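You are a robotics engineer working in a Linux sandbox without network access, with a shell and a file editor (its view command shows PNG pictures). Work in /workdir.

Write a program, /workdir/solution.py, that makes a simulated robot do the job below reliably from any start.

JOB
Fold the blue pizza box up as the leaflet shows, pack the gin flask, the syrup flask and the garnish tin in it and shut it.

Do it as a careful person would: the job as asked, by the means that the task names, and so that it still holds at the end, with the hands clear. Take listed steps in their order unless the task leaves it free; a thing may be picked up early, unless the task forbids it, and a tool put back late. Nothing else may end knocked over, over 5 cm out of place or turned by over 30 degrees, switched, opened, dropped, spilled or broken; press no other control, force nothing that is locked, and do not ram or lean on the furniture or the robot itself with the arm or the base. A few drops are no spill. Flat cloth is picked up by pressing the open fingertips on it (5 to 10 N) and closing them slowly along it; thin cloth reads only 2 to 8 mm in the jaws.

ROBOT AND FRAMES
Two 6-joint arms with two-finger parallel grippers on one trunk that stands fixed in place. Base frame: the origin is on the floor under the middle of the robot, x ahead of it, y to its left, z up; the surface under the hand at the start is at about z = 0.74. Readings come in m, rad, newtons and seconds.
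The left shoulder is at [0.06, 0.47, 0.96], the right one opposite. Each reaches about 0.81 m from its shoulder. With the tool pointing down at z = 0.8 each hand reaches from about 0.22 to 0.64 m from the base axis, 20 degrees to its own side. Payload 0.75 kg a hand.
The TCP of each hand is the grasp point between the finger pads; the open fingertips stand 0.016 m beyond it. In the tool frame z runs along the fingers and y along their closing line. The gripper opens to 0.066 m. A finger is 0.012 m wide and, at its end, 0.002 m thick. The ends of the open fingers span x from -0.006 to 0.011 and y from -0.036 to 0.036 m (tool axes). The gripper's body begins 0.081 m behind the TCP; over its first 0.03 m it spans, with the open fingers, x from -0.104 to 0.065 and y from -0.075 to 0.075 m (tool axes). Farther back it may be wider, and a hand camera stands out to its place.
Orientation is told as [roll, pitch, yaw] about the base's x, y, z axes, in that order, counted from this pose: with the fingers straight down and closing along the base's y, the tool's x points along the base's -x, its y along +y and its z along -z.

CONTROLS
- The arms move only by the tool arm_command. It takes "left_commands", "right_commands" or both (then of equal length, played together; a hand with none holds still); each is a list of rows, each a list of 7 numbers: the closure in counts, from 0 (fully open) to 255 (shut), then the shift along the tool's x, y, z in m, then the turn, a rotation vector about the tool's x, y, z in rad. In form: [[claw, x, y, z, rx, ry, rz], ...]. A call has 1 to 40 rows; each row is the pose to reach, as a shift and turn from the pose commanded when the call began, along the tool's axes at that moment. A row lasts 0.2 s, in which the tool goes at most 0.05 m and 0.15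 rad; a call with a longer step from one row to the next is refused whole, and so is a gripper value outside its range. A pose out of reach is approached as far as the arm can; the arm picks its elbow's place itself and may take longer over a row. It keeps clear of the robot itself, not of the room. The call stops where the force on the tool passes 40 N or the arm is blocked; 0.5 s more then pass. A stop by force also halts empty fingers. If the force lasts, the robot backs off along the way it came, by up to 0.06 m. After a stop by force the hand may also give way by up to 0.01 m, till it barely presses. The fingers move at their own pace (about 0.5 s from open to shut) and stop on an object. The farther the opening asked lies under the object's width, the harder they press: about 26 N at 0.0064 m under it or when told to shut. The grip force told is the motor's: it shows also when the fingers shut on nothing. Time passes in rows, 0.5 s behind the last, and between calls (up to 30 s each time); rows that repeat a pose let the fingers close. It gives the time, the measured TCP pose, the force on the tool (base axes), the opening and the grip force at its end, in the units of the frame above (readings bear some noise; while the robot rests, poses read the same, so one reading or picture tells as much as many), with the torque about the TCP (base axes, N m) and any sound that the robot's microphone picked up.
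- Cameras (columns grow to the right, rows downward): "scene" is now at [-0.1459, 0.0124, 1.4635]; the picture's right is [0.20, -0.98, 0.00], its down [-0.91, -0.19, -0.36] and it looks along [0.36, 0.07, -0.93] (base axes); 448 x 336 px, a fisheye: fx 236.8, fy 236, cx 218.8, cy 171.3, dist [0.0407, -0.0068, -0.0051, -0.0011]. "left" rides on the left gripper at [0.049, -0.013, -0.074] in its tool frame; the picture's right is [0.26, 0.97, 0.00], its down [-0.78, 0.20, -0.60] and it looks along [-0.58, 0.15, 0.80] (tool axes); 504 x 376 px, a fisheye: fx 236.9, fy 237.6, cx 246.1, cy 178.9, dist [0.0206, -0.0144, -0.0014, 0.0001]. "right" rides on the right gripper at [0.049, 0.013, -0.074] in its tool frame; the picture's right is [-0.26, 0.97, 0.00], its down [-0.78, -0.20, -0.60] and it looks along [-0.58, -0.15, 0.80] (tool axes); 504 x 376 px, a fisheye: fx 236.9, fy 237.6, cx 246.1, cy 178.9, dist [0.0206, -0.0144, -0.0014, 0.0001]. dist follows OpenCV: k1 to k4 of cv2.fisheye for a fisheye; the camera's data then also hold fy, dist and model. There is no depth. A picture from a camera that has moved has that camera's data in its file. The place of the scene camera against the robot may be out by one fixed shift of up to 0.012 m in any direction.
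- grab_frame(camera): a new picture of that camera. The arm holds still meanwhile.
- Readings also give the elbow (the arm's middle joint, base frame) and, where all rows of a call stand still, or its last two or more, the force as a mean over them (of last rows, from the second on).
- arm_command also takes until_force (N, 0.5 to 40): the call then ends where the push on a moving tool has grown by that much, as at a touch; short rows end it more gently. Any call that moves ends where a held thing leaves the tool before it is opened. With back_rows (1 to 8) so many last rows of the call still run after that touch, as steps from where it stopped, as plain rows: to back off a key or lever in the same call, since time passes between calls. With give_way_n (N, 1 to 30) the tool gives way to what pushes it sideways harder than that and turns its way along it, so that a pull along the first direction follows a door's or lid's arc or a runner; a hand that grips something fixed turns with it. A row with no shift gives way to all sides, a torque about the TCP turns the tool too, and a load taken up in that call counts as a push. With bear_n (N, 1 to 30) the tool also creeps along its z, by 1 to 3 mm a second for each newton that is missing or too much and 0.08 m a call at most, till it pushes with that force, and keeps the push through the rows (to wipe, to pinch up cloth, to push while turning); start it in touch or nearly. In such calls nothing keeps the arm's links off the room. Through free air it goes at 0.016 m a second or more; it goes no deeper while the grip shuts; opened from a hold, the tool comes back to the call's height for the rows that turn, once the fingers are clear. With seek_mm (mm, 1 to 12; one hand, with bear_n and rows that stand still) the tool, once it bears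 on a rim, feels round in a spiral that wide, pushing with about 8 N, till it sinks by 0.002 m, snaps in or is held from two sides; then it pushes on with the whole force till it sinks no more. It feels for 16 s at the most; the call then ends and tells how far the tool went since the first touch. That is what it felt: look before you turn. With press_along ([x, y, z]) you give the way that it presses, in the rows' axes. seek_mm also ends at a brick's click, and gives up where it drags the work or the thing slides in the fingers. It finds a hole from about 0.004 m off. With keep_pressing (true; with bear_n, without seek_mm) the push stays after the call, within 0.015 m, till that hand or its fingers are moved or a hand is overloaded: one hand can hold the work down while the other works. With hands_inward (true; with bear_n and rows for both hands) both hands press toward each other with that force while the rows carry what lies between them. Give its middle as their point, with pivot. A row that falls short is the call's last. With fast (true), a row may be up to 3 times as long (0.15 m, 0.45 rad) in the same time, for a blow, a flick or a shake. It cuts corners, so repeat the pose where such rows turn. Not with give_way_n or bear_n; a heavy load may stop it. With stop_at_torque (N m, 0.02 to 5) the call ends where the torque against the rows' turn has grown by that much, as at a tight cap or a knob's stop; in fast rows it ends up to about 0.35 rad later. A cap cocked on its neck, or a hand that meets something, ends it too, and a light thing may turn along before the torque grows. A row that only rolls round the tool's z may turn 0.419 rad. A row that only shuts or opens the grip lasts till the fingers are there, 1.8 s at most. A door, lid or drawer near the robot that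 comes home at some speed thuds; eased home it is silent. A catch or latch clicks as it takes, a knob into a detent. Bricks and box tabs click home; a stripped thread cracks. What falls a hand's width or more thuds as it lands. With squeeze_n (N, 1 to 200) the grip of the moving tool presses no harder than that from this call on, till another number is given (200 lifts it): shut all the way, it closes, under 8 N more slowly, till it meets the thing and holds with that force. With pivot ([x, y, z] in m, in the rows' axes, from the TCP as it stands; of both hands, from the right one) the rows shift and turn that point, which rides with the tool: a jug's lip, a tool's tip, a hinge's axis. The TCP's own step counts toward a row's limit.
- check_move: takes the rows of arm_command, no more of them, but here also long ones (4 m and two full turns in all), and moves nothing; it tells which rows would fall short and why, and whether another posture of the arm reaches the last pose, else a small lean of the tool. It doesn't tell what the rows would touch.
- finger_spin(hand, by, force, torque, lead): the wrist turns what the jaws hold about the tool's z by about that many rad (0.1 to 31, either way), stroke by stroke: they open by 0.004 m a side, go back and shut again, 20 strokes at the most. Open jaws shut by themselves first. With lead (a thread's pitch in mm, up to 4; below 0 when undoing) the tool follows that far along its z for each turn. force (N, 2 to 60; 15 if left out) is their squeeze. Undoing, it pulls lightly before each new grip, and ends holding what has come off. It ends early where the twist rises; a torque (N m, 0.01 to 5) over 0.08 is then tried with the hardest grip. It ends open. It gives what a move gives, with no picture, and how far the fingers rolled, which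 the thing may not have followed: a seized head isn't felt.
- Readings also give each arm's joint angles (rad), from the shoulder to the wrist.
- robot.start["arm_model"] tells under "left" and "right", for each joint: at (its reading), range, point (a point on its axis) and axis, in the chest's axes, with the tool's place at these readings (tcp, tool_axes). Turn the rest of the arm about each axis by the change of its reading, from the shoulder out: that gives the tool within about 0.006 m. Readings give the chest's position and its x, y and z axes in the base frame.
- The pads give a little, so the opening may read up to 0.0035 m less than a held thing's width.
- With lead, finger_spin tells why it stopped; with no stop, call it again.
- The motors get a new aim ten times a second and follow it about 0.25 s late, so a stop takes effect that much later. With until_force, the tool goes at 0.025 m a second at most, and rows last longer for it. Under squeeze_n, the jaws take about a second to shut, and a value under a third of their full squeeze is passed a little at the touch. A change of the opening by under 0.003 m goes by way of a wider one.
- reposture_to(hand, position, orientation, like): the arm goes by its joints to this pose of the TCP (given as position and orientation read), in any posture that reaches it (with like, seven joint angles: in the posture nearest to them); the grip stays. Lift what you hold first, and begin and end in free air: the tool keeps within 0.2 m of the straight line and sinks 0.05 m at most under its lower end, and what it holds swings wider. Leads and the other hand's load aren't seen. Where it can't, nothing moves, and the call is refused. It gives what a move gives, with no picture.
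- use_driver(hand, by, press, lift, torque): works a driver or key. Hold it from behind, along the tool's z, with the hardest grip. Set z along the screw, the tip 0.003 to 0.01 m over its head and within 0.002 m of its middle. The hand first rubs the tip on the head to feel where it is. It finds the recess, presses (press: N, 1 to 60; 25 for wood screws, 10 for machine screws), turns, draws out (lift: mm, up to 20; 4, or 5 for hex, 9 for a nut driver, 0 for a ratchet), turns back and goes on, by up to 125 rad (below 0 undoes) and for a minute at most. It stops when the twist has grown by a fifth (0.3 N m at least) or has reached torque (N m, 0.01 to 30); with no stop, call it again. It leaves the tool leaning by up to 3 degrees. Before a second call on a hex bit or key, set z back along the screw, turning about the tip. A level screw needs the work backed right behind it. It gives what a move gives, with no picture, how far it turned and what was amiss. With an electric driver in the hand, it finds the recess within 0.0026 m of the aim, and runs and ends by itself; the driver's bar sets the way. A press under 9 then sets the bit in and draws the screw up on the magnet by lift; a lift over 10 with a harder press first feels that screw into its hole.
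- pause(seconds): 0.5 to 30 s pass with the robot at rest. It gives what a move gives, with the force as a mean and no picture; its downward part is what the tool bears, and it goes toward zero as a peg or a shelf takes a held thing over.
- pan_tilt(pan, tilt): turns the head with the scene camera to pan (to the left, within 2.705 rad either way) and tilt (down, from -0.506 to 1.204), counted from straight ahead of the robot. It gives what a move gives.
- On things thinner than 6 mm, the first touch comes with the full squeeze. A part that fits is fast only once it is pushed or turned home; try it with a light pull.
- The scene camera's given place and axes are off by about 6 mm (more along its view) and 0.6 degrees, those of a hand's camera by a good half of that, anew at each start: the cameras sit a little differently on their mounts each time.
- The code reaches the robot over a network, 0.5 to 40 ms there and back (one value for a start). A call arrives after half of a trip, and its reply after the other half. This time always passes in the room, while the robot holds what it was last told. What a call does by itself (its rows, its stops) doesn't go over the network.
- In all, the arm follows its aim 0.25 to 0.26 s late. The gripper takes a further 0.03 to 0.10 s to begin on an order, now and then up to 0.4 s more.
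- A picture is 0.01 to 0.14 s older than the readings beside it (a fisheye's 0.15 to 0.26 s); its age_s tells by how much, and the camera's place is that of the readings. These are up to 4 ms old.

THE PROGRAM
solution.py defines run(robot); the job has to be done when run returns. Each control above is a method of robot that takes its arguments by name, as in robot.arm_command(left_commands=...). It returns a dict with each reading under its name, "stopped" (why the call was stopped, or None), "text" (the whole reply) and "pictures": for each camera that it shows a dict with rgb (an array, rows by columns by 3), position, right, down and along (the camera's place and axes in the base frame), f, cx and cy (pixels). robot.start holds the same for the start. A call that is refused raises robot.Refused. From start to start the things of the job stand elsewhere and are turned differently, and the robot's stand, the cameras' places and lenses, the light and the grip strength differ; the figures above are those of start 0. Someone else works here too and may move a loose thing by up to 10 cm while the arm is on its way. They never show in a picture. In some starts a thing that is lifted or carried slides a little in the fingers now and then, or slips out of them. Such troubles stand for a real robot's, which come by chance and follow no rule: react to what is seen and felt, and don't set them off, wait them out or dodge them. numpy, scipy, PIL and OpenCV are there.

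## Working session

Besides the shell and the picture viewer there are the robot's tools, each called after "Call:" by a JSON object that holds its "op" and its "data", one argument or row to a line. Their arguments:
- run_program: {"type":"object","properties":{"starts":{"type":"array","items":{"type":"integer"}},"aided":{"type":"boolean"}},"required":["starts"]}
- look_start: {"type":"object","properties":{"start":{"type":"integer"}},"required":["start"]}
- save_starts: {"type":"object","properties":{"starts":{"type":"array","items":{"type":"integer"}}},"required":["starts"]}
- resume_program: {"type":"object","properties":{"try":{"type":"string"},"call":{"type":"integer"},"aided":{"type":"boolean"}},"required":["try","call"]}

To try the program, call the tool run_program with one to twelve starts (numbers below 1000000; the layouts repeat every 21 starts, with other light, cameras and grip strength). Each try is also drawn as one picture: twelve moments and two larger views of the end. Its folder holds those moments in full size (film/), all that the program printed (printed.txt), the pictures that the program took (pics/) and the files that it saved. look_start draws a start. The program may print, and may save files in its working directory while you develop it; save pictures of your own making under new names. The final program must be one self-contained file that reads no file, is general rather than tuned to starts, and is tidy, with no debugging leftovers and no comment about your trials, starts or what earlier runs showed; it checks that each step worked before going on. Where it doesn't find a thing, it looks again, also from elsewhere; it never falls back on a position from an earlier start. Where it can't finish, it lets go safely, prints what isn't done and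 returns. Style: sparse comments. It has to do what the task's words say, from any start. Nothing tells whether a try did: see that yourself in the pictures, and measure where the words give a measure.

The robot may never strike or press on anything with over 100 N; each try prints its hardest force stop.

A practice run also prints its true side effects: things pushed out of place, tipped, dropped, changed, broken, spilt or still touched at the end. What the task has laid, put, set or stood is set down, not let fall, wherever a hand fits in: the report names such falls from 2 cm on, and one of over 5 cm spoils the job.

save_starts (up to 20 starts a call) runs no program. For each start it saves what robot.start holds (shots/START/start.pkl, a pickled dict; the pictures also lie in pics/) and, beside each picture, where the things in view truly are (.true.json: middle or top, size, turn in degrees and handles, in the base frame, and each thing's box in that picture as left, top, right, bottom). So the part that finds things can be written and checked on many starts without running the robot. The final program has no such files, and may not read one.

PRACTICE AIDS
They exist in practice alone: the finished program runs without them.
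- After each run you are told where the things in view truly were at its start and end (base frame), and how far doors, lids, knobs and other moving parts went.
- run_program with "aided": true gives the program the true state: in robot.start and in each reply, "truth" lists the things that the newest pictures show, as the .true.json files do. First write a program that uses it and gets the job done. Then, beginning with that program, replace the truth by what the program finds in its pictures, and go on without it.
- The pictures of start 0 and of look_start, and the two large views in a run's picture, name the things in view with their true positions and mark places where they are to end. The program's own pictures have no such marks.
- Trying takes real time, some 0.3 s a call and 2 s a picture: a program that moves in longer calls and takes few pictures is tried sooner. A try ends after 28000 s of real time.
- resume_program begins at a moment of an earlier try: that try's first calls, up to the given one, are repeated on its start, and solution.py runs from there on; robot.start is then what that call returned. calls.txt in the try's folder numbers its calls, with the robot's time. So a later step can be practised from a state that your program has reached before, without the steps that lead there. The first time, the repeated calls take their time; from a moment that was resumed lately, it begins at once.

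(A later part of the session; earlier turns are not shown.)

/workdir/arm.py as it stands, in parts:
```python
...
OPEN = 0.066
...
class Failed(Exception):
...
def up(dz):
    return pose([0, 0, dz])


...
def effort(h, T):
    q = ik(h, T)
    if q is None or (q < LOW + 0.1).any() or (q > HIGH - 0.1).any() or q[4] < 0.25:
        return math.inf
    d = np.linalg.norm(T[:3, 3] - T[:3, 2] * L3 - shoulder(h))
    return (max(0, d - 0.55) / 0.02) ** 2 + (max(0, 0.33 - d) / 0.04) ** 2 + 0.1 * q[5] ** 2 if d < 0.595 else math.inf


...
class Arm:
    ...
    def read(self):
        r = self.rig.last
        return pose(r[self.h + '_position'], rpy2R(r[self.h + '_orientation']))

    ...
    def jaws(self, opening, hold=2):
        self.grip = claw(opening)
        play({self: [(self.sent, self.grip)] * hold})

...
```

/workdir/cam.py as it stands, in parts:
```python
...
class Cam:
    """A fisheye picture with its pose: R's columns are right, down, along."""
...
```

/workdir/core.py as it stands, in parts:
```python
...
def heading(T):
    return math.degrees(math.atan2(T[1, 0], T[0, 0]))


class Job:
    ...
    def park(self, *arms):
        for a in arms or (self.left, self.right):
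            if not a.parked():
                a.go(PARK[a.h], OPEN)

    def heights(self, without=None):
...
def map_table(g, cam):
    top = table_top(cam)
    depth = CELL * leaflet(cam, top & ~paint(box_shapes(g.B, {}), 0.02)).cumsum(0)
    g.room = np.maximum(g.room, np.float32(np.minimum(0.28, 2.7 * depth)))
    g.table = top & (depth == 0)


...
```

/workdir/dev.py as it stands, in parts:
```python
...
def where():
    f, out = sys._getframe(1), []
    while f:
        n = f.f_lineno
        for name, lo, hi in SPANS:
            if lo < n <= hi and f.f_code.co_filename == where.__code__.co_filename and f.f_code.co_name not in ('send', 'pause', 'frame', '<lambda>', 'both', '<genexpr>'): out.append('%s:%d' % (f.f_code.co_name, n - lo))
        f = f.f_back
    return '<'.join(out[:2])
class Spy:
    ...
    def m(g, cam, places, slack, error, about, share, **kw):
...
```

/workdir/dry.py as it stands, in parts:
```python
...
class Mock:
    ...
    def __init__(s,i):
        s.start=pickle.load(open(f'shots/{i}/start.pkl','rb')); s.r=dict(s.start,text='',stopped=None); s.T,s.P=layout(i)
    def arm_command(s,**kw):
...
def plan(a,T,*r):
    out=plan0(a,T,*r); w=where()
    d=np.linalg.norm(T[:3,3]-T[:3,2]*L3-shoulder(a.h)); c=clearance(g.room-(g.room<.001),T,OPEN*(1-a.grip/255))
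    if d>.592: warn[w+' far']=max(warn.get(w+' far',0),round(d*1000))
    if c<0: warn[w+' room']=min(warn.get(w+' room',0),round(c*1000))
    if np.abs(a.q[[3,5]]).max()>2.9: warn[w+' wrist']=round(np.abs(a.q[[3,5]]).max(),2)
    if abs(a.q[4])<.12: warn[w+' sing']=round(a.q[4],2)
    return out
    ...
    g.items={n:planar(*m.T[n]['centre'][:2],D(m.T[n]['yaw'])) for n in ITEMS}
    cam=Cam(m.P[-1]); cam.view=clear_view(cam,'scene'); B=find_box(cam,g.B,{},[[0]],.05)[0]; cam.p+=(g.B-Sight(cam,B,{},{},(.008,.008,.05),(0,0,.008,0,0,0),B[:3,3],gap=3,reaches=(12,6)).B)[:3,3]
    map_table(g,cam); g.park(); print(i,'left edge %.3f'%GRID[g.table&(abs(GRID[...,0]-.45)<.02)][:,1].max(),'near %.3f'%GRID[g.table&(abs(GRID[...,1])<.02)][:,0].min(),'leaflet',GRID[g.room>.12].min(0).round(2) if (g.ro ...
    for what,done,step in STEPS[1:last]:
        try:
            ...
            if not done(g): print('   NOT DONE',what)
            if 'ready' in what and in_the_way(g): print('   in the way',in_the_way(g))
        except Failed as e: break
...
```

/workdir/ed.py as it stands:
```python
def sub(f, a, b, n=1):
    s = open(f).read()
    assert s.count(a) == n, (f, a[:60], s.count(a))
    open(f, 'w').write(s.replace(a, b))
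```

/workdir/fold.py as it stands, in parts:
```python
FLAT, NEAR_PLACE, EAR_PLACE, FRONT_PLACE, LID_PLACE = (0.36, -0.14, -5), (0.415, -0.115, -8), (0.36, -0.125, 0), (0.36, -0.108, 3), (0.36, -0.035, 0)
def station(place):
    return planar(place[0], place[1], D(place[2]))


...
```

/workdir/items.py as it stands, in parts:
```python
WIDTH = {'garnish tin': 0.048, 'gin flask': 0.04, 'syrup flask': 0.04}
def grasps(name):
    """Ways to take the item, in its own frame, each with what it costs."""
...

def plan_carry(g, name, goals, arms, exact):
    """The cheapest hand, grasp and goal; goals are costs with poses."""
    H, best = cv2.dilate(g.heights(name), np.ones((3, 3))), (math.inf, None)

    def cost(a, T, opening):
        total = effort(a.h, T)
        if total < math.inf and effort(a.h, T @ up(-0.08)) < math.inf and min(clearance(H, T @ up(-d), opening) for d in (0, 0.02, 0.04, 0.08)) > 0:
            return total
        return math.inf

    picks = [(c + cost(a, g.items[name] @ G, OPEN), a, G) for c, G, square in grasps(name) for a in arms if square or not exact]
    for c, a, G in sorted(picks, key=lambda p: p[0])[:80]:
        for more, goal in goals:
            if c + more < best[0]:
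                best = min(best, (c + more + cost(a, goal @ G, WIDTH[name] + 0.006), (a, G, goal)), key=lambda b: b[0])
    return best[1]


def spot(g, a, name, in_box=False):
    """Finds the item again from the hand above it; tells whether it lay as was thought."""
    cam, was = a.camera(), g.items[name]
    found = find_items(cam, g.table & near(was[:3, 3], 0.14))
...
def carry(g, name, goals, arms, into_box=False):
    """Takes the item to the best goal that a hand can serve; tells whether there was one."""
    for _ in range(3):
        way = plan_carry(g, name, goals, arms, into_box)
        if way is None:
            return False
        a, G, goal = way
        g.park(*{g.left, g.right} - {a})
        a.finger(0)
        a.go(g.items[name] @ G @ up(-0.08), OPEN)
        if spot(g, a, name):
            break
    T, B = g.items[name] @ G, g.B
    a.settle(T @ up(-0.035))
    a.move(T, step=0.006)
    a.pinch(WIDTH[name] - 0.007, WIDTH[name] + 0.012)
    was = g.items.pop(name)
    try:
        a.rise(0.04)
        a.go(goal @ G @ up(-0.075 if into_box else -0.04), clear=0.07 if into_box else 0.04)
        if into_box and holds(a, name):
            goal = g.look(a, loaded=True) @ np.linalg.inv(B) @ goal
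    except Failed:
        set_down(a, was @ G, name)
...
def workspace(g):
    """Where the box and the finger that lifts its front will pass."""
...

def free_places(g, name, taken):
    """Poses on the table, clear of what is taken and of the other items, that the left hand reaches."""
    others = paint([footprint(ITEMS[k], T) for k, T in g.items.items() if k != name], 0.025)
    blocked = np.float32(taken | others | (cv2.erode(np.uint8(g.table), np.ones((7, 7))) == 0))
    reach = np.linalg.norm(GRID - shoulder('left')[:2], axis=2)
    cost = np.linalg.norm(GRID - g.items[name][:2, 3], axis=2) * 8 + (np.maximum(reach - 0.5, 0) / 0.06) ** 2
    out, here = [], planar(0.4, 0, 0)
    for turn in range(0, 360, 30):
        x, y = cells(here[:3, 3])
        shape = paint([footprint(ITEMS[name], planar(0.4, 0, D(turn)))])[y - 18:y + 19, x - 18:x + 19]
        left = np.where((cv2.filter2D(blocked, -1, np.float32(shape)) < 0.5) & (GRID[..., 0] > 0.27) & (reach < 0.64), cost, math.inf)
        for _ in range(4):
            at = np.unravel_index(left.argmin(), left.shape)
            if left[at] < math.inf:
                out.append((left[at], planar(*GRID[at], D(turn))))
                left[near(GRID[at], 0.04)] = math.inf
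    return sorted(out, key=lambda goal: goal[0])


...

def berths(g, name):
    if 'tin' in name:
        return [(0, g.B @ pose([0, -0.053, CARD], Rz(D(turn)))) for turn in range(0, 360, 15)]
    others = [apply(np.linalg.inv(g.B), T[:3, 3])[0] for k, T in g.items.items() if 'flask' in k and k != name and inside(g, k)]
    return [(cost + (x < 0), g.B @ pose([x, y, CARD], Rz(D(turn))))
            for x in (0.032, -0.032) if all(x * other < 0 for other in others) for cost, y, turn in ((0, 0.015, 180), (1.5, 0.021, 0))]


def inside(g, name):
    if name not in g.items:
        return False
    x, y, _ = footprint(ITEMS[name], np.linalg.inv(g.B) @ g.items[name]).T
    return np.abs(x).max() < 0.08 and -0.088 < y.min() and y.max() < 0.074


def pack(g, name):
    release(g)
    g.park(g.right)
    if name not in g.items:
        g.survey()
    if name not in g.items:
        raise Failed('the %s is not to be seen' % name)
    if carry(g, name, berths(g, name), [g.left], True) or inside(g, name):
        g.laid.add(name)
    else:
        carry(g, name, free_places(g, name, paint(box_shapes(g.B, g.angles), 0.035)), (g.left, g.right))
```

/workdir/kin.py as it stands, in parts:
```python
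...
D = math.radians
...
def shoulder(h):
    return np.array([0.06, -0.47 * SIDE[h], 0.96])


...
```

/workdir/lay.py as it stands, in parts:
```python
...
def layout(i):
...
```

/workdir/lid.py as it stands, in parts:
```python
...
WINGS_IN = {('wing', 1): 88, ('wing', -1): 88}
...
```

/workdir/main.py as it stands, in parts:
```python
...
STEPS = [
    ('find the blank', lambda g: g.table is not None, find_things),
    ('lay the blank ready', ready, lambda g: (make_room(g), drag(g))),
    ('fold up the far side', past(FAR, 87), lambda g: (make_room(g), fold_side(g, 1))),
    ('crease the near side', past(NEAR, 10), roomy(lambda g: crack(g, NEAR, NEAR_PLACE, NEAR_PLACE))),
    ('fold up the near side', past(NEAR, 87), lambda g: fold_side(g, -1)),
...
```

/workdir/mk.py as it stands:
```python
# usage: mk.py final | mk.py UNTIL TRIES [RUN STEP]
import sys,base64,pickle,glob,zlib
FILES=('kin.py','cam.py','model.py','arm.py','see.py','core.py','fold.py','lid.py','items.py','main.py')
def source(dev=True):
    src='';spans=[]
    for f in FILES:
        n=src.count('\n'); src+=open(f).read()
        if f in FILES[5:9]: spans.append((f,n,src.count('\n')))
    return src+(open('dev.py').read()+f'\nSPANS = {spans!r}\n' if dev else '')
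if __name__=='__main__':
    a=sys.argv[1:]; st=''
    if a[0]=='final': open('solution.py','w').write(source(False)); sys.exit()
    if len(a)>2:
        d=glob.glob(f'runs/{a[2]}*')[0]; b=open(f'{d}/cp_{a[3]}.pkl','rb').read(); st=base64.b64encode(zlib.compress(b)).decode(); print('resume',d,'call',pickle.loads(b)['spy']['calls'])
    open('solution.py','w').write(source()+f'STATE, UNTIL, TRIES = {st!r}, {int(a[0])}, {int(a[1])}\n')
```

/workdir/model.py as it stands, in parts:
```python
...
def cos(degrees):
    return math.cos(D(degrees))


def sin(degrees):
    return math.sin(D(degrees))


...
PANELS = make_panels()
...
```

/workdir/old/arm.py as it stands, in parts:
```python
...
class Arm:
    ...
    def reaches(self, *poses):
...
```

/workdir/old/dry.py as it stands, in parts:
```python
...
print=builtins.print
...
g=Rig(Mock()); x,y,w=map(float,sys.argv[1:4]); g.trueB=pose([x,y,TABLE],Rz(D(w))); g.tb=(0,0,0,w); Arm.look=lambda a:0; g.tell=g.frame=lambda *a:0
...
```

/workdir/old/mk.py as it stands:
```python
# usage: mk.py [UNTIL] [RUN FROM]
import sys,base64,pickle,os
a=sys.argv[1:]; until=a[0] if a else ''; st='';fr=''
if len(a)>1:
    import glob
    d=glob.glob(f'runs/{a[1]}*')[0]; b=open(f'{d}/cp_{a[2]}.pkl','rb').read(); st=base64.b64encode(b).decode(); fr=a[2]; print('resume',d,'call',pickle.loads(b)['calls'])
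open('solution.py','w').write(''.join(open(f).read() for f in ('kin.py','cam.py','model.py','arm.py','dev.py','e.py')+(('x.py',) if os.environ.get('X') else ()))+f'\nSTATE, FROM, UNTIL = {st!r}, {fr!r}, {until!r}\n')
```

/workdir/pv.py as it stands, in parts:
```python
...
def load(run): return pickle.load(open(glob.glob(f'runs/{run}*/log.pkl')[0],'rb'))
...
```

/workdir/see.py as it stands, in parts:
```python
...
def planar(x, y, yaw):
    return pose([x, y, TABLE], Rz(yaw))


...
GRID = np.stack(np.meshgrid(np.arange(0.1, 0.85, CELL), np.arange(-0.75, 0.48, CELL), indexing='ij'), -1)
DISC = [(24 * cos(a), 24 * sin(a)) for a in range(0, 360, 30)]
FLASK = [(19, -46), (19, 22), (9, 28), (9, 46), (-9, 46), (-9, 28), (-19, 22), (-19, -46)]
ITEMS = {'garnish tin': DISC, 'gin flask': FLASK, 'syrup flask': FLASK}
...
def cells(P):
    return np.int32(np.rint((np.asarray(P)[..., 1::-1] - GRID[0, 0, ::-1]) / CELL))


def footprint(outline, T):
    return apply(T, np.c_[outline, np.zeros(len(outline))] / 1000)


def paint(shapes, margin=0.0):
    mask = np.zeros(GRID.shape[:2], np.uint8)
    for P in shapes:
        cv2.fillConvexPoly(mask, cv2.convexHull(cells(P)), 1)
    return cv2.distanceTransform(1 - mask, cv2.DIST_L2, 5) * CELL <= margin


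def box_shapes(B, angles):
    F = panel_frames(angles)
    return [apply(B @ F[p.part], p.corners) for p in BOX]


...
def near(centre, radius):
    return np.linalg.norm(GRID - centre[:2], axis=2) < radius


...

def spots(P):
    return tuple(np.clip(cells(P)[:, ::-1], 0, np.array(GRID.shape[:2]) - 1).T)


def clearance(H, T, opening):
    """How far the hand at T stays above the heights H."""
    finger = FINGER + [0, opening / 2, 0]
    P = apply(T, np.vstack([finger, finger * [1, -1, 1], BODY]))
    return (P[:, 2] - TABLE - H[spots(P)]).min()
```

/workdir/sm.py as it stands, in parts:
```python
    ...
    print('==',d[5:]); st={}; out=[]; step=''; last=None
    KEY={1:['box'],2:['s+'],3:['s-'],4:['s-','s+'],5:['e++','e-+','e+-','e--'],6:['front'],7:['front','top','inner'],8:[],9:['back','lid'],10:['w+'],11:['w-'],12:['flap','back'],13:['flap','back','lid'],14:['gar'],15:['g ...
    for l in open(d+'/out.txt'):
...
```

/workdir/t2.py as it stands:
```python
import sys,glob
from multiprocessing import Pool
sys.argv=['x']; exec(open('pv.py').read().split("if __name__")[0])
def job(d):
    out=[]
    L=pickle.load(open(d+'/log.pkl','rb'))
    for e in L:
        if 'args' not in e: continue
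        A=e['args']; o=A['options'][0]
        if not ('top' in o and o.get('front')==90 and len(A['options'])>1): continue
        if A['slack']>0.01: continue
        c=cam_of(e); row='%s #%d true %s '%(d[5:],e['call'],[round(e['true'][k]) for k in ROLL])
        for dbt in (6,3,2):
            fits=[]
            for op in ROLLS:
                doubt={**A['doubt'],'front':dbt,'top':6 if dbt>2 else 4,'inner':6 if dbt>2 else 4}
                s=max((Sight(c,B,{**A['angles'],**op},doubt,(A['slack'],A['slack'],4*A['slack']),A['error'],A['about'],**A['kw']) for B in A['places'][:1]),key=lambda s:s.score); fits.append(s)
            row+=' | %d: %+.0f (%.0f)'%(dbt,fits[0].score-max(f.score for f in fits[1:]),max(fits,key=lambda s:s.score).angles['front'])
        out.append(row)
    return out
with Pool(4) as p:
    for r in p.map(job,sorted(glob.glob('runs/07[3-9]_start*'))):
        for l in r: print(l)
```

```bash
cd /workdir && cat lay.py && grep -n 'def table_top' -A32 see.py; grep -n 'def find_items' -B2 -A40 see.py
```

```text
import pickle,glob,json,numpy as np
def layout(i):
    L=pickle.load(open(glob.glob(f'runs/00[67]_start{i}/log.pkl')[0],'rb')); T={}
    for f in glob.glob(f'shots/{i}/pics/*.true.json'):
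        j=json.load(open(f))
        for t in (j if isinstance(j,list) else j['things']): T[t['name']]=t
    for e in L:
        for t in e.get('r',e).get('truth') or []: T[t['name']]=t
    P=[p for e in L for h,p in (e.get('r',e).get('pictures') or {}).items() if h=='scene']
    return T,P
if __name__=='__main__':
  for i in range(20):
    T,P=layout(i); b=T['blue pizza box']
    f=lambda n:'-' if n not in T else '%3.0f %4.0f %4.0f'%(T[n]['centre'][0]*1000,T[n]['centre'][1]*1000,T[n]['yaw'])
    print('%2d box %3.0f %4.0f %3.0f | gin'%(i,b['centre'][0]*1000,b['centre'][1]*1000,b['yaw']%360-180),f('gin flask'),'| syr',f('syrup flask'),'| tin',f('garnish tin')[:8],'| leaf',f('leaflet'))
  print(T['gin flask'],T['garnish tin'],[n for n in T if 'pizza' not in n])
209:def table_top(cam):
210-    wood = cv2.morphologyEx(np.uint8(from_above(cam, tones(cam)['wood'], 0) > 0), cv2.MORPH_OPEN, np.ones((3, 3)))
211-    _, labels, stats, _ = cv2.connectedComponentsWithStats(wood)
212-    return paint([GRID[np.isin(labels, 1 + np.flatnonzero(stats[1:, 4] > 0.2 * stats[1:, 4].max()))]])
213-
214-
215-def leaflet(cam, allowed):
216-    """What the leaflet hides of the table; its near rim is the leaflet's foot."""
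217-    paper = np.uint8((from_above(cam, tones(cam)['tin'], 0) > 0) & (GRID[..., 0] > 0.45) & allowed)
218-    _, labels, stats, _ = cv2.connectedComponentsWithStats(cv2.morphologyEx(paper, cv2.MORPH_OPEN, np.ones((3, 3))))
219-    wide = 1 + np.flatnonzero(stats[1:, 4] > 500)
220-    return paint([GRID[np.isin(labels, wide)]] if len(wide) else [])
221-
222-
223-def find_box(cam, B, angles, turns, radius):
224-    """The box's most likely places within the radius of B, one for each list of turns."""
225-    mask = paint([cam.on_plane(cam.project(P), TABLE) for P in box_shapes(B, angles)])
226-    image = from_above(cam, blueness(cam.rgb), 0)
227-    found = [best_match(image, mask, B[:3, 3], some, near(B[:3, 3], radius), 6) for some in turns]
228-    return [pose([x, y, TABLE], Rz(turn) @ B[:3, :3]) for x, y, turn, _ in found]
229-
230-
231-def find_items(cam, allowed):
232-    found, here, tone = {}, planar(0.4, 0, 0), tones(cam)
233-    flasks, green = (from_above(cam, tone[k] * cam.view, 0.014) for k in ('flask', 'green'))
234-    shape = paint([footprint(FLASK[:2] + FLASK[6:], here), footprint(FLASK[2:6], here)])
235-    for _ in range(2):
236-        x, y, turn, score = best_match(flasks, shape, here[:3, 3], range(0, 360, 10), allowed)
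237-        if score > 0.35:
238-            body = paint([footprint(FLASK, planar(x, y, turn))])
239-            found.setdefault('gin flask' if green[body].mean() > -0.6 else 'syrup flask', planar(x, y, turn))
240-            flasks[body] = -1
241-    x, y, _, score = best_match(from_above(cam, tone['tin'] * cam.view, 0.022), paint([footprint(DISC, here)]), here[:3, 3], [0], allowed, 4)
229-
230-
231:def find_items(cam, allowed):
232-    found, here, tone = {}, planar(0.4, 0, 0), tones(cam)
233-    flasks, green = (from_above(cam, tone[k] * cam.view, 0.014) for k in ('flask', 'green'))
234-    shape = paint([footprint(FLASK[:2] + FLASK[6:], here), footprint(FLASK[2:6], here)])
235-    for _ in range(2):
236-        x, y, turn, score = best_match(flasks, shape, here[:3, 3], range(0, 360, 10), allowed)
237-        if score > 0.35:
238-            body = paint([footprint(FLASK, planar(x, y, turn))])
239-            found.setdefault('gin flask' if green[body].mean() > -0.6 else 'syrup flask', planar(x, y, turn))
240-            flasks[body] = -1
241-    x, y, _, score = best_match(from_above(cam, tone['tin'] * cam.view, 0.022), paint([footprint(DISC, here)]), here[:3, 3], [0], allowed, 4)
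242-    if score > 0.4:
243-        found['garnish tin'] = planar(x, y, 0)
244-    return found
245-
246-
247-def fit_flask(cam, T):
248-    state = lambda x: pose([0.005 * x[0], 0.005 * x[1], 0]) @ T @ pose([0, 0, 0], Rz(x[2] * 0.1))
249-    return state(fit(cam, tones(cam)['flask'], GLASS, lambda x: {0: state(x)}, 3, (20, 8), 3)[0])
250-
251-
252-def fit_tin(cam, T):
253-    """Fits the two rings of the lid's label and rim, whose size also gives the distance."""
254-    image = np.log(cv2.GaussianBlur(cam.rgb.astype(np.float32), (0, 0), 0.7) + 20)
255-    ring = np.array([(cos(a), sin(a), 0) for a in range(0, 360, 12)])
256-    top = T[:3, 3] + [0, 0, 0.024]
257-    for span in 0.012, 0.002:
258-        x, y, k = np.stack(np.meshgrid(*[np.linspace(-span, span, 13)] * 3)).reshape(3, -1)
259-        P = top + np.c_[x, y, 0 * x] + np.outer(2 * k, (top - cam.p) / np.linalg.norm(top - cam.p))
260-        at = lambda r: sample(image, cam.project(P[:, None] + r * ring))
261-        edge = lambda r: np.tanh(np.linalg.norm(at(r - 0.0012) - at(r + 0.0012), axis=2) / 0.5).mean(1)
262-        top = P[np.argmax(edge(0.0184) + edge(0.0235) - 0.03 * ((P[:, 2] - TABLE - 0.024) / 0.008) ** 2)]
263-    return pose(top - [0, 0, 0.024], T[:3, :3])
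264-
265-
266-def face_points(outline):
267-    P = np.array(outline, np.float32)
268-    grid = np.stack(np.meshgrid(*map(np.arange, P.min(0), P.max(0) + 0.1, (2.0, 2.0))), -1).reshape(-1, 2)
269-    way = np.roll(P, -1, 0) - P
270-    inside = ((grid[:, None] - P) * (way[:, ::-1] * [-1, 1])).sum(2).min(1) > -1e-3
271-    return np.c_[grid[inside], np.full(inside.sum(), 3)] / 1000
```

```bash
cd /workdir && cp *.py good/ && grep -n '^ITEMS\|^FLASK\|^DISC' *.py | grep -v solution && cat lid.py
```

```text
see.py:143:DISC = [(24 * cos(a), 24 * sin(a)) for a in range(0, 360, 30)]
see.py:144:FLASK = [(19, -46), (19, 22), (9, 28), (9, 46), (-9, 46), (-9, 28), (-19, 22), (-19, -46)]
see.py:145:ITEMS = {'garnish tin': DISC, 'gin flask': FLASK, 'syrup flask': FLASK}


def hold(g, place=LID_PLACE):
    """The left hand takes the tray by its front wall, if it has not, and keeps it at the place."""
    a = g.left
    if g.held is None:
        H = lambda z: hand([0, 93, z], aim(90, 0, 10))
        a.finger(0)
        a.go(g.B @ H(75), 0.045)
        B = g.look(a)
        a.move(B @ H(75), B @ H(24), step=0.012)
        a.pinch(0.005, 0.014)
        g.held = a.want
    g.B, g.held = station(place), station(place) @ np.linalg.inv(g.B) @ g.held
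    a.move(g.held, step=0.008, turn=0.04)
    a.move(a.want, push=(0, 0, -4))
    a.rest()


def release(g):
    if g.held is not None:
        g.left.jaws(0.03)
        g.left.rise(0.06)
        g.held = None


def swung(yaw):
    """The lid's working place, turned about the middle of the front wall."""
    x, y, _ = LID_PLACE
    return x + 0.093 * sin(yaw), y + 0.093 * (1 - cos(yaw)), yaw


def fold_back(g):
    """The left hand tips the tray to lift the lid's end; the right forks the lid there and swings it up."""
    a, holder = g.right, g.left
    g.park(a)
    hold(g)
    B, flat = g.B, holder.want
    a.finger(0)
    a.go(B @ hand([0, -135, 75], aim(0)), OPEN)
    A = g.look(a, needed=False)
    # An ear that stands out would meet the rising wall edge on.
    a.move(*[A @ hand([0, y, z], aim(0)) for y, z in ((-130, 22), (-81, 22), (-88, 70))], step=0.008)
    tipped = lambda t: B @ twist([0, 0, 0, -D(t), 0, 0], [0, 0.098, 0]) @ np.linalg.inv(B) @ flat
    arc = lambda t, r=208: A @ hand([0, -96.5 - r * cos(t), r * sin(t)], axes([0, sin(t - 14), cos(t - 14)], [0, cos(t - 14), -sin(t - 14)]), -33)
    a.finger(-33)
    a.go(pose([0, -0.125, 0.018]) @ arc(25), OPEN)
    more = max(0, 18 - 0.6 * g.angles['back'])
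    holder.move(tipped(more / 2), tipped(more), turn=0.05)
    a.move(arc(25), step=0.015)
    holder.move(tipped(more / 2), tipped(-4), turn=0.05)
    holder.move(holder.want, push=(0, 0, -4))
    holder.rest()
    g.expect({'back': 35}, {'back': 15}, {'back': 0}, doubt=6)
    g.doubt['lid'] = 3
    a.move(*map(arc, (32, 40, 50, 60, 70, 80, 90, 97)), step=0.015)
    g.pause(8)
    a.move(*map(arc, (85, 70, 55, 38)), arc(38, 310), step=0.025)
    g.look(a, needed=False)
    g.watch()


def fold_wing(g, s):
    """Turns the wing in a loose fork, so that the lid is left free."""
    a, part = g.right, ('wing', s)
    hold(g, swung(-3 if s > 0 else 10))
    z = np.array([-s * sin(12), cos(12), 0])
    R = axes([0, 0, 1], z)
    P = lambda t, slack=0, out=0: B @ panel_frames({**g.angles, part: t})[part] @ hand([112 * s, -313, 1.5] + (20 - out) * z, R @ Rz(-s * D(slack)))
    B, t0 = g.B, g.angles[part]
    a.finger(0)
    a.go(up(0.035) @ P(t0, 0, 60), 0.05)
    a.settle(up(0.035) @ P(t0, 0, 45))
    B, t0 = g.look(a), g.angles[part]
    a.move(P(t0, 0, 45), P(t0), step=0.012)
    a.jaws(0.009, 3)
    g.expect({part: 56}, {part: 28}, {part: t0})
    a.move(*[P(t, 21) for t in np.linspace(t0, 105, 9)], turn=0.08)
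    g.pause(5)
    a.move(P(90, 21), P(75, 21), P(60, 5), turn=0.12)
    a.jaws(0.03)
    a.move(P(60, 0, 60), step=0.015)
    a.move(up(0.02) @ P(60, 0, 75), opening=OPEN)
    g.look(a)


def fold_flap(g):
    a = g.right
    hold(g)
    P = lambda t, out=0: B @ panel_frames({**g.angles, 'flap': t})['flap'] @ hand([0, -352 - out, 1.5], axes([0, 0, 1], [0, 1, 0]))
    B, t0 = g.B, g.angles['flap']
    a.finger(0)
    a.go(up(0.035) @ P(t0, 55), OPEN)
    a.settle(up(0.035) @ P(t0, 40))
    B, t0 = g.look(a), g.angles['flap']
    a.move(P(t0, 40), P(t0), step=0.012)
    a.pinch()
    g.expect({'flap': 72}, {'flap': 35}, {'flap': t0})
    a.move(*map(P, np.linspace(t0, 124, 11)[1:]), turn=0.08)
    g.pause(10)
    a.move(P(110), P(95), P(75), turn=0.12)
    a.jaws(0.03)
    a.move(P(75, 45), step=0.015)
    g.watch()


def flatten_flap(g):
    """Squeezes the flap toward the lid, so that it springs back to no less than a right angle."""
    a = g.right
    hold(g)
    lid = lambda: B @ panel_frames(g.angles)['lid']
    P = lambda s, z, width, tilt=0: lid() @ hand([0, -330.8 + s, z], axes([0, -sin(tilt), cos(tilt)], [0, cos(tilt), sin(tilt)]), -width / 2)
    B = g.B
    a.finger(-33)
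    a.go(P(-50, -15, 66, 20), OPEN)
    a.settle(P(-30, -15, 66, 20))
    B = g.look(a, needed=False)
    a.finger(-22)
    a.move(P(-25, -12, 44, 20), opening=0.044, hold=2)
    a.settle(P(-10, -12, 44, 20), 0.003)
    g.expect({'flap': 94}, {'flap': 72})
    a.move(P(5, -12, 44, 20), P(18, -9, 40, 20), P(30, -2, 32, 15), P(42, 3, 26, 8), opening=[0.044, 0.04, 0.032, 0.026], step=0.004, push=lid()[:3, 1] * 4)
    a.finger(-9)
    a.move(P(48, 3, 22, 3), P(50, 3, 18), opening=[0.022, 0.017], step=0.003, hold=2)
    g.pause(10)
    a.finger(-33)
    a.move(P(50, -5, 66), opening=OPEN, step=0.008, hold=2)
    a.move(P(-30, -8, 66), P(-50, -8, 66), step=0.02)
    g.look(a, needed=False)


def lid_angles(t, bent=0):
    """How the back wall and the lid share a swing of t in all."""
    bend = max(bent, np.clip((t - 36) / 7, 0, 6))
    return {'back': min(90, t - bend), 'lid': max(bend, t - 90)}


def corner(t, x, s=1, off=0, bent=0):
    """One finger behind the lid, swung by t, and the other outside its wing at x."""
    F = panel_frames(lid_angles(t, bent))['lid']
    e = np.interp(t, (36, 90, 120, 180), (5, 15, 32, 50)) if s > 0 else 92
    R = axes(Rx(-D(max(t, 42))) @ [-60.2, 0, -27 * s], [0, cos(e), -sin(e)])
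    return hand(apply(F, np.array([s * (x - 60), -267.6 + 20 * (s < 0), -off - 1]) / 1000) * 1000, R, 33 * s)


def from_front(x, y, z, dip):
    return hand([x, y, z], axes([1, 0, 0], [0, -cos(dip), -sin(dip)]))


def swing(g):
    return g.angles['back'] + g.angles['lid']


WINGS_IN = {('wing', 1): 88, ('wing', -1): 88}
SPRUNG = {'back': 46, 'lid': 22}


def tuck_wings(g):
    """Swings the lid over against a finger that stops the tray, and squeezes both wings in between the walls."""
    a, b = g.right, g.left
    if not is_at(g, LID_PLACE, 0.012, 4):
        hold(g)
        release(g)
    b.finger(0)
    b.go(g.B @ from_front(25, 150, 80, 40), OPEN)
    b.settle(g.B @ from_front(25, 125, 50, 40))
    B = g.look(b)
    b.move(B @ from_front(25, 108, 36, 40), B @ from_front(25, 99, 36, 40), step=0.005)
    b.rest()
    A, t0, bent = g.B, swing(g), g.angles['lid']
    a.finger(33)
    a.go(pose([0, -0.1, 0.01]) @ A @ corner(t0, 116, 1, 15, bent), OPEN)
    a.move(A @ corner(t0, 116, 1, 15, bent), step=0.015)
    g.expect(lid_angles(124), lid_angles(136), SPRUNG, lid_angles(t0, bent), doubt=6)
    a.move(*[A @ corner(t, 116, bent=bent) for t in np.linspace(t0 + 5, 128, 8)], step=0.015)
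    g.pause(5)
    b.move(*[B @ from_front(25, y, z, 40) for y, z in ((115, 38), (145, 90), (145, 220))], step=0.02)
    b.finger(-33)
    T = up(0.08) @ g.B @ corner(124, 125, -1, 5)
    b.go(pose([0, 0.06, 0]) @ T)
    b.move(T)
    B, t0 = g.look(b), swing(g)
    shift, turn = apart(g.B, A)
    if t0 < 112 or shift > 0.02 or turn > D(7):
        raise Failed('the lid did not come over squarely')
    A = A @ pose((corner(128, 116) - corner(t0, 116))[:3, 3] * [0, 1, 1])
    b.settle(up(0.02) @ B @ corner(t0, 125, -1))
    b.move(B @ corner(t0, 125, -1), step=0.008)

    def both(way, x, inward, on, step):
        F = lambda s: B[:3, :3] @ [-s * inward, on * cos(way[0]), -on * sin(way[0])]
        together({a: ([A @ corner(t, x) for t in way], F(1)), b: ([B @ corner(t, x, -1) for t in way], F(-1))}, step)

    g.expect({**lid_angles(143), **WINGS_IN}, *[{**lid, **dict.fromkeys(WINGS_IN, 56)} for lid in (lid_angles(140), SPRUNG)], doubt=6)
    both([t0], 104, 1, 0.5, 0.004)
    both([t0], 76, 10, 0.5, 0.004)
    both(np.linspace(t0, 143, 5)[1:], 76, 10, 2, 0.005)
    both([143], 104, 0, 0, 0.008)
    b.rise(0.11)
    b.move(pose([0, 0.17, 0]) @ b.want)
    b.go(g.B @ hand([0, 170, 130], aim(0, 0, 20)))
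    g.look(b)
    if not tucked(g):
        raise Failed('a wing stayed outside')


def tucked(g):
    return swing(g) > 134 and min(map(g.angles.get, WINGS_IN)) > 76


def shut(g):
    """Lowers the lid while the left fingertips steer its flap behind the front wall, and presses it home."""
    a, b = g.right, g.left
    a.finger(33)
    A = a.want @ np.linalg.inv(corner(143, 104))
    if a.parked():
        a.go(g.B @ corner(swing(g), 110, off=45), OPEN)
        A = g.look(a)
        a.move(A @ corner(swing(g), 110, off=10), step=0.01)
    t0 = np.clip(swing(g), 158, 168)

    def steer(t, out=0):
        _, y, z = apply(panel_frames({**lid_angles(t), 'flap': 102})['flap'], [0, -0.359, 0]) * 1000
        return B @ from_front(0, y + out, max(z, 66), 25)

    B = g.B
    b.finger(0)
    a.move(*[A @ corner(t, 104) for t in np.linspace(swing(g), t0, 3)], step=0.008, push=(0, 0, -2))
    g.expect(lid_angles(t0), doubt=4)
    b.go(steer(t0, 70), OPEN)
    b.settle(steer(t0, 40))
    B = g.look(b, needed=False)
    b.move(steer(t0, 15), steer(t0), step=0.005)
    g.expect(lid_angles(179), lid_angles(166), doubt=4)
    way = np.linspace(t0, 171, 5)[1:]
    together({a: ([A @ corner(t, 104) for t in way], (0, 0, -4)), b: (list(map(steer, way)), (0, 0, 0))}, 0.004)
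    b.move(steer(171, 25), up(0.04) @ steer(171, 70), step=0.01)
    a.move(A @ corner(176, 104), A @ corner(180, 108), push=(0, 0, -14), step=0.005)
    g.pause(10)
    a.rise(0.08)
    g.look(b)
    g.park()
```

```bash
cd /workdir && cat > /tmp/e.py <<'EOF'
from ed import sub
s=open('items.py').read()
a=s.index('def free_places'); b=s.index('def berths')
s=s[:a]+'''def stretch(name, P, turn, h='left'):
    """How far places lie beyond the hand's reach, which is longest along a flask's axis."""
    v = P - shoulder(h)[:2]
    reach = np.linalg.norm(v, axis=-1)
    return reach - 0.56 - 0.125 * (1 if 'tin' in name else np.abs(v @ [-sin(turn), cos(turn)]) / reach)


def free_places(g, name, taken, h='left'):
    """Poses on the table, clear of what is taken and of the other items, that the hand reaches."""
    others = paint([footprint(ITEMS[k], T) for k, T in g.items.items() if k != name], 0.025)
    blocked = np.float32(taken | others | (cv2.erode(np.uint8(g.table), np.ones((7, 7))) == 0))
    reach = np.linalg.norm(GRID - shoulder(h)[:2], axis=2)
    cost = np.linalg.norm(GRID - g.items[name][:2, 3], axis=2) * 8 + (np.maximum(reach - 0.5, 0) / 0.06) ** 2
    out, (x, y) = [], cells(planar(0.4, 0, 0)[:3, 3])
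    for turn in range(0, 360, 30):
        shape = paint([footprint(ITEMS[name], planar(0.4, 0, D(turn)))])[y - 18:y + 19, x - 18:x + 19]
        fits = (cv2.filter2D(blocked, -1, np.float32(shape)) < 0.5) & (GRID[..., 0] > 0.27) & (stretch(name, GRID, turn, h) < 0)
        left = np.where(fits, cost, math.inf)
        for _ in range(4):
            at = np.unravel_index(left.argmin(), left.shape)
            if left[at] < math.inf:
                out.append((left[at], planar(*GRID[at], D(turn))))
                left[near(GRID[at], 0.04)] = math.inf
    return sorted(out, key=lambda goal: goal[0])


def in_the_way(g, name):
    return (paint([footprint(ITEMS[name], g.items[name])]) & workspace(g)).sum() > 12


def make_room(g):
    """Sets aside what lies in the box's way and, where there is room, brings all within the left hand's reach."""
    def aside(taken, h='left'):
        return carry(g, name, free_places(g, name, taken, h), (g.left, g.right))

    for name, T in sorted(g.items.items(), reverse=True):
        if in_the_way(g, name) or stretch(name, T[:2, 3], heading(T)) > 0.025:
            if free_places(g, name, workspace(g)) and not aside(workspace(g)):
                aside(paint(box_shapes(g.B, g.angles), 0.015))
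                aside(workspace(g))
            if in_the_way(g, name):
                aside(workspace(g), 'right')
    g.park()


'''+s[b:]
s=s.replace("((0, 0.015, 180), (1.5, 0.021, 0))","((0, 0.018, 180), (1.5, 0.023, 0))")
s=s.replace("""    if carry(g, name, berths(g, name), [g.left], True) or inside(g, name):
""","""    if any(carry(g, name, berths(g, name), [a], True) for a in (g.left, g.right)) or inside(g, name):
""")
open('items.py','w').write(s)
sub('see.py',"{'garnish tin': DISC, 'gin flask': FLASK, 'syrup flask': FLASK}","{'gin flask': FLASK, 'syrup flask': FLASK, 'garnish tin': DISC}")
sub('dry.py',"if 'ready' in what and in_the_way(g): print('   in the way',in_the_way(g))","if 'ready' in what and any(in_the_way(g,n) for n in ITEMS): print('   in the way',[n for n in ITEMS if in_the_way(g,n)])")
sub('dry.py',"s.T,s.P=layout(i)","s.T,s.P=layout(i) if i<20 else (pickle.load(open('runs/080_start20/cp_1.pkl','rb'))['spy']['things'],None)")
s=open('dry.py').read()
a=s.index("    cam=Cam(m.P[-1])"); b=s.index("map_table(g,cam); ")
line=s[a:b].strip()
s=s[:a]+"    if i<20: "+line+"; map_table(g,cam)\n    else: st=pickle.load(open('runs/080_start20/cp_1.pkl','rb')); g.table,g.room=st['table'],st['room']\n    g.park(); print(i)\n"+s[s.index("    for what,done,step in STEPS[1"):]
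s=s.replace("    if np.abs(a.q[[3,5]]).max()>2.9:","    if np.abs(a.q[[3,5]]).max()>2.93:")
open('dry.py','w').write(s)
sub('sm.py',"14:['gar'],15:['gin'],16:['syr']","14:['gin'],15:['syr'],16:['gar','gin','syr']")
EOF
PYTHONPATH=. python3 /tmp/e.py && python3 dry.py 20 18 15 11 -v
```

```text
20
     right syrup flask [300.  19.] lean 10
     left syrup flask [564.  99.] lean 20
     right gin flask [ 556. -203.] lean 10
     right garnish tin [408.  89.] lean 40
   in the way ['garnish tin']
     left garnish tin [506.  38.] lean 20
     left garnish tin [562.  30.] lean 30
     right gin flask [481.  34.] lean 30
   NOT DONE pack the gin flask
     left syrup flask [568. 102.] lean 23
     left syrup flask [568. 102.] lean 23
     left syrup flask [568. 102.] lean 23
   NOT DONE pack the syrup flask
     left garnish tin [360. -86.] lean 40
   t 965 calls 403 cpu 9 {}
18
     left syrup flask [402. 129.] lean 0
     left gin flask [266. 129.] lean 10
     right garnish tin [381.  59.] lean 40
     left garnish tin [508. 142.] lean 0
     left gin flask [328. -10.] lean 0
     left syrup flask [392.  -8.] lean 10
     left garnish tin [360. -89.] lean 20
   t 921 calls 370 cpu 6 {'park:49 far': 597}
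15
     right syrup flask [353.  44.] lean 32
     left syrup flask [513. 144.] lean 10
     left gin flask [427. 129.] lean 0
     right garnish tin [277. 130.] lean 20
     left gin flask [392.  -1.] lean 10
     left syrup flask [328.  -8.] lean 10
     left garnish tin [360. -89.] lean 20
   t 883 calls 352 cpu 6 {}
11
     left syrup flask [414. 144.] lean 20
     left gin flask [534. 153.] lean 12
     left gin flask [392.  -8.] lean 10
     left syrup flask [328. -10.] lean 0
     left garnish tin [360. -87.] lean 30
   t 839 calls 330 cpu 4 {}
```

```bash
cd /workdir && grep -n 'def paint' -A12 see.py; cat > /tmp/dbg.py <<'EOF'
import sys
sys.argv=['dry.py','20','-u','14','-v']
exec(open('dry.py').read())
print(g.B[:3,3], {k:((T[:2,3]*1000).round().tolist(),round(heading(T))) for k,T in g.items.items()})
for name in ITEMS:
  H=cv2.dilate(g.heights(name), np.ones((3, 3)))
  for a in g.left,g.right:
    for c,G,sq in grasps(name):
      T=g.items[name]@G
      if sq and effort(a.h,T)<math.inf and 'tin' not in name:
        cl=lambda T,o:min(round(1000*clearance(H,T@up(-d),o)) for d in (0,.02,.04,.08))
        print(name[:3],a.h,'%.1f'%c, 'eff %.1f %.1f'%(effort(a.h,T),effort(a.h,T@up(-.08))), cl(T,OPEN), (T[:3,2]*100).round(), [('%.0f'%effort(a.h,P@G),cl(P@G,.046)) for _,P in berths(g,name)])
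EOF
PYTHONPATH=. python3 /tmp/dbg.py
```

```text
161:def paint(shapes, margin=0.0):
162-    mask = np.zeros(GRID.shape[:2], np.uint8)
163-    for P in shapes:
164-        cv2.fillConvexPoly(mask, cv2.convexHull(cells(P)), 1)
165-    return cv2.distanceTransform(1 - mask, cv2.DIST_L2, 5) * CELL <= margin
166-
167-
168-def box_shapes(B, angles):
169-    F = panel_frames(angles)
170-    return [apply(B @ F[p.part], p.corners) for p in BOX]
171-
172-
173-def best_match(image, mask, centre, turns, allowed, ring=3):Traceback (most recent call last):
  File "/tmp/dbg.py", line 3, in <module>
    exec(open('dry.py').read())
    ~~~~^^^^^^^^^^^^^^^^^^^^^^^
  File "<string>", line 5, in <module>
  File "<string>", line 89, in <module>
ModuleNotFoundError: No module named 'cv2'
```

```bash
cd /workdir && cp /tmp/dbg.py t2.py && python3 t2.py
```

```text
20
     right syrup flask [300.  19.] lean 10
     left syrup flask [564.  99.] lean 20
     right gin flask [ 556. -203.] lean 10
     right garnish tin [408.  89.] lean 40
   in the way ['garnish tin']
     left garnish tin [506.  38.] lean 20
     left garnish tin [562.  30.] lean 30
     right gin flask [481.  34.] lean 30
   t 810 calls 331 cpu 7 {}
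[ 0.4 -0.   0.7] {'syrup flask': ([559.0, 99.0], 90), 'garnish tin': ([562.0, 30.0], -90), 'gin flask': ([481.0, 24.0], 180)}
gin left 4.0 eff 0.2 0.2 -46 [ -0. -64. -77.] [('0', -10), ('inf', -10), ('0', -12), ('inf', -12)]
gin left 2.2 eff 0.3 0.3 -46 [ -0. -50. -87.] [('0', -4), ('inf', -4), ('0', -5), ('inf', -5)]
gin left 1.0 eff 0.5 0.4 -45 [ -0. -34. -94.] [('1', 1), ('inf', 1), ('1', 0), ('inf', 0)]
gin left 0.2 eff 2.4 1.9 -44 [ -0. -17. -98.] [('1', 5), ('inf', 5), ('1', 4), ('inf', 4)]
gin left 1.0 eff 0.3 0.1 -45 [ -0. -34. -94.] [('0', 1), ('inf', 1), ('0', 0), ('inf', 0)]
gin left 2.2 eff 0.2 0.2 -45 [ -0. -50. -87.] [('0', -4), ('inf', -4), ('0', -5), ('inf', -5)]
gin left 4.0 eff 0.3 0.3 -46 [ -0. -64. -77.] [('0', -10), ('inf', -10), ('0', -11), ('inf', -11)]
gin left 6.2 eff 0.4 0.4 -46 [ -0. -77. -64.] [('0', -17), ('inf', -20), ('1', -18), ('inf', -22)]
gin right 6.2 eff 0.3 0.3 -46 [  0.  77. -64.] [('0', -17), ('inf', -17), ('1', -18), ('inf', -18)]
gin right 4.0 eff 0.7 0.3 -46 [  0.  64. -77.] [('0', -14), ('inf', -10), ('0', -15), ('inf', -12)]
syr left 2.2 eff 0.1 0.1 -11 [ 50.  -0. -87.] [('inf', -4), ('0', -4), ('inf', -5), ('0', -5)]
syr left 4.0 eff 0.2 0.2 -13 [ 64.   0. -77.] [('inf', -10), ('0', -10), ('inf', -11), ('0', -11)]
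syr left 6.2 eff 0.3 0.4 -15 [ 77.  -0. -64.] [('inf', -17), ('0', -17), ('inf', -18), ('1', -18)]
syr left 4.0 eff 0.3 0.3 -14 [ 64.  -0. -77.] [('inf', -14), ('0', -10), ('inf', -15), ('0', -12)]
syr left 2.2 eff 0.4 0.4 -12 [ 50.  -0. -87.] [('inf', -4), ('0', -4), ('inf', -5), ('0', -5)]
syr left 1.0 eff 1.8 0.6 -10 [ 34.  -0. -94.] [('inf', 1), ('1', 1), ('inf', 0), ('1', 0)]
```

```bash
cd /workdir && cat > t3.py <<'EOF'
from ed import sub
s=open('items.py').read()
a=s.index('def plan_carry'); b=s.index('def spot')
s=s[:a]+'''def plan_carry(g, name, goals, arms, exact):
    """The cheapest hand, grasp, opening and goal; goals are costs with poses."""
    H, best = cv2.dilate(g.heights(name), np.ones((3, 3))), (math.inf, None)

    def cost(a, T, opening):
        total = effort(a.h, T)
        if total == math.inf or effort(a.h, T @ up(-0.08)) == math.inf:
            return math.inf
        graze = max(0, -min(clearance(H, T @ up(-d), opening) for d in (0, 0.02, 0.04, 0.08)))
        return total + 3 * (graze > 0) + (graze / 0.002) ** 2 if graze < 0.0055 else math.inf

    picks = [(c + more + cost(a, g.items[name] @ G, opening), a, G, opening) for c, G, square in grasps(name) if square or not exact
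             for a in arms for more, opening in [(0, OPEN), (3, WIDTH[name] + 0.013)][:1 + ('flask' in name)]]
    for c, a, G, opening in sorted(picks, key=lambda p: p[0])[:120]:
        for more, goal in goals:
            if c + more < best[0]:
                best = min(best, (c + more + cost(a, goal @ G, WIDTH[name] + 0.006), (a, G, opening, goal)), key=lambda b: b[0])
    return best[1]


'''+s[b:]
s=s.replace("        a, G, goal = way\n","        a, G, opening, goal = way\n")
s=s.replace("    T, B = g.items[name] @ G, g.B\n    a.settle","    T, B = g.items[name] @ G, g.B\n    if opening < OPEN:\n        a.jaws(opening)\n    a.settle")
a=s.index('def stretch'); b=s.index('def berths')
s=s[:a]+'''def stretch(name, P, turn, h):
    """How far places lie beyond the hand's reach, which is longest along a flask's axis."""
    v = P - shoulder(h)[:2]
    reach = np.linalg.norm(v, axis=-1)
    return reach - 0.56 - 0.125 * (1 if 'tin' in name else np.abs(v @ [-sin(turn), cos(turn)]) / reach)


def packable(g, name, T, a):
    """Whether the hand could take the item from T straight into the box, once that stands open at its place."""
    then = copy.copy(g)
    then.B, then.items, then.options = station(LID_PLACE), {name: T}, [{}]
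    then.angles = {**dict.fromkeys(PANELS, 90), **dict.fromkeys(WINGS_IN, 56), 'base': 0, 'back': 37, 'lid': 0}
    return plan_carry(then, name, berths(then, name), [a], True) is not None


def free_places(g, name, taken, a, to_pack=True):
    """Poses on the table, clear of what is taken and of the other items, that the hand reaches or can pack from."""
    others = paint([footprint(ITEMS[k], T) for k, T in g.items.items() if k != name], 0.025)
    blocked = np.float32(taken | others | (cv2.erode(np.uint8(g.table), np.ones((7, 7))) == 0))
    reach = np.linalg.norm(GRID - shoulder(a.h)[:2], axis=2)
    cost = np.linalg.norm(GRID - g.items[name][:2, 3], axis=2) * 8 + (np.maximum(reach - 0.5, 0) / 0.06) ** 2
    good = functools.cache(lambda at, turn: not to_pack or packable(g, name, planar(*GRID[at], D(turn)), a))
    out, (x, y) = [], cells(planar(0.4, 0, 0)[:3, 3])
    for turn in range(0, 360, 30):
        shape = paint([footprint(ITEMS[name], planar(0.4, 0, D(turn)))])[y - 18:y + 19, x - 18:x + 19]
        fits = (cv2.filter2D(blocked, -1, np.float32(shape)) < 0.5) & (GRID > [0.27, -0.15]).all(2) & (stretch(name, GRID, turn, a.h) < 0)
        rest = np.where(fits, cost, math.inf)
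        for _ in range(6):
            at = np.unravel_index(rest.argmin(), rest.shape)
            if rest[at] < math.inf and good(at, turn * ('flask' in name)):
                out.append((rest[at], planar(*GRID[at], D(turn))))
            rest[near(GRID[at], 0.03)] = math.inf
    return sorted(out, key=lambda goal: goal[0])


def in_the_way(g, name):
    return (paint([footprint(ITEMS[name], g.items[name])]) & workspace(g)).sum() > 12


def make_room(g):
    """Sets aside what lies in the box's way and, where there is room, brings all within the left hand's reach."""
    arms = g.left, g.right
    for name, T in sorted(g.items.items(), reverse=True):
        if in_the_way(g, name) or stretch(name, T[:2, 3], heading(T), 'left') > 0.025:
            goals = free_places(g, name, workspace(g), g.left)
            if goals and not carry(g, name, goals, arms):
                carry(g, name, free_places(g, name, paint(box_shapes(g.B, g.angles), 0.015), g.left, False), arms)
                carry(g, name, goals, arms)
        for a, to_pack in (g.right, True), (g.left, False), (g.right, False):
            if in_the_way(g, name):
                carry(g, name, free_places(g, name, workspace(g), a, to_pack), arms)
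    g.park()


'''+s[b:]
a=s.index("    if any(carry(g, name, berths")
s=s[:a]+'''    arms, box = (g.left, g.right), paint(box_shapes(g.B, g.angles), 0.012)
    for item in sorted(g.items.keys() - g.laid | {name}, key=lambda k: (k != name, k)):
        if any(carry(g, item, berths(g, item), [a], True) for a in arms) or inside(g, item):
            g.laid.add(item)
            return
        if any(carry(g, item, free_places(g, item, box, a), arms) for a in arms):
            return
    raise Failed('the %s is out of reach' % name)
'''
s=s.replace("def pack(g, name):\n","def pack(g, name):\n    \"\"\"Packs the item; where that cannot be, lays it handier or packs another that frees room.\"\"\"\n")
open('items.py','w').write(s)
EOF
python3 t3.py; head -12 kin.py; grep -n '^import\|^from' kin.py cam.py model.py arm.py see.py core.py fold.py lid.py items.py main.py
```

```text
import contextlib
import itertools
import math
import re
import numpy as np
from scipy.spatial.transform import Rotation as Rot

D = math.radians
R0 = np.diag([-1.0, 1.0, -1.0])
SIDE = {'left': -1.0, 'right': 1.0}
L1, L2, L3, A1 = 0.3059, 0.3, 0.1998, 0.1963

kin.py:1:import contextlib
kin.py:2:import itertools
kin.py:3:import math
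kin.py:4:import re
kin.py:5:import numpy as np
kin.py:6:from scipy.spatial.transform import Rotation as Rot
cam.py:1:import cv2
model.py:1:from numpy.lib.stride_tricks import sliding_window_view
model.py:2:from scipy.ndimage import gaussian_filter1d, maximum_filter1d
model.py:3:from scipy.optimize import least_squares
```

```bash
cd /workdir && python3 - <<'EOF'
s=open('kin.py').read()
s='''"""Folds the pizza box from its flat blank, packs the two flasks and the tin in it, and shuts it."""
import contextlib
import copy
import functools
import itertools
import math
import re

import cv2
import numpy as np
from numpy.lib.stride_tricks import sliding_window_view
from scipy.ndimage import gaussian_filter1d, maximum_filter1d
from scipy.optimize import least_squares
from scipy.spatial.transform import Rotation as Rot
'''+s[s.index('\nD = math'):]
open('kin.py','w').write(s)
for f in 'cam.py','model.py':
    L=[l for l in open(f) if not l.startswith(('import ','from '))]
    open(f,'w').write('\n\n'+''.join(L).lstrip('\n'))
EOF
python3 dry.py 20 -v > /tmp/d1.txt & python3 dry.py 18 15 -v; wait; cat /tmp/d1.txt
```

```text
18
     left syrup flask [402. 129.] lean 0
     left gin flask [266. 129.] lean 10
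     right garnish tin [381.  59.] lean 40
     left garnish tin [508. 142.] lean 0
     left gin flask [328. -10.] lean 0
     left syrup flask [392.  -8.] lean 10
     left garnish tin [360. -89.] lean 20
   t 921 calls 370 cpu 10 {'park:49 far': 597}
15
     right syrup flask [353.  44.] lean 32
     left syrup flask [513. 144.] lean 10
     left gin flask [427. 129.] lean 0
     right garnish tin [277. 128.] lean 30
     left gin flask [392.  -1.] lean 10
     left syrup flask [328.  -8.] lean 10
     left garnish tin [360. -89.] lean 20
   t 884 calls 352 cpu 6 {}
20
     right syrup flask [300.  19.] lean 10
     left syrup flask [564.  99.] lean 20
     right gin flask [ 541. -132.] lean 20
     right garnish tin [438.  89.] lean 40
     left garnish tin [562.  30.] lean 30
     right gin flask [392.  -5.] lean 20
     left syrup flask [328. -17.] lean 20
     left garnish tin [360. -87.] lean 30
   t 950 calls 377 cpu 11 {}
```

```bash
cd /workdir && python3 mk.py 99 4
```

```text
(no output)
```

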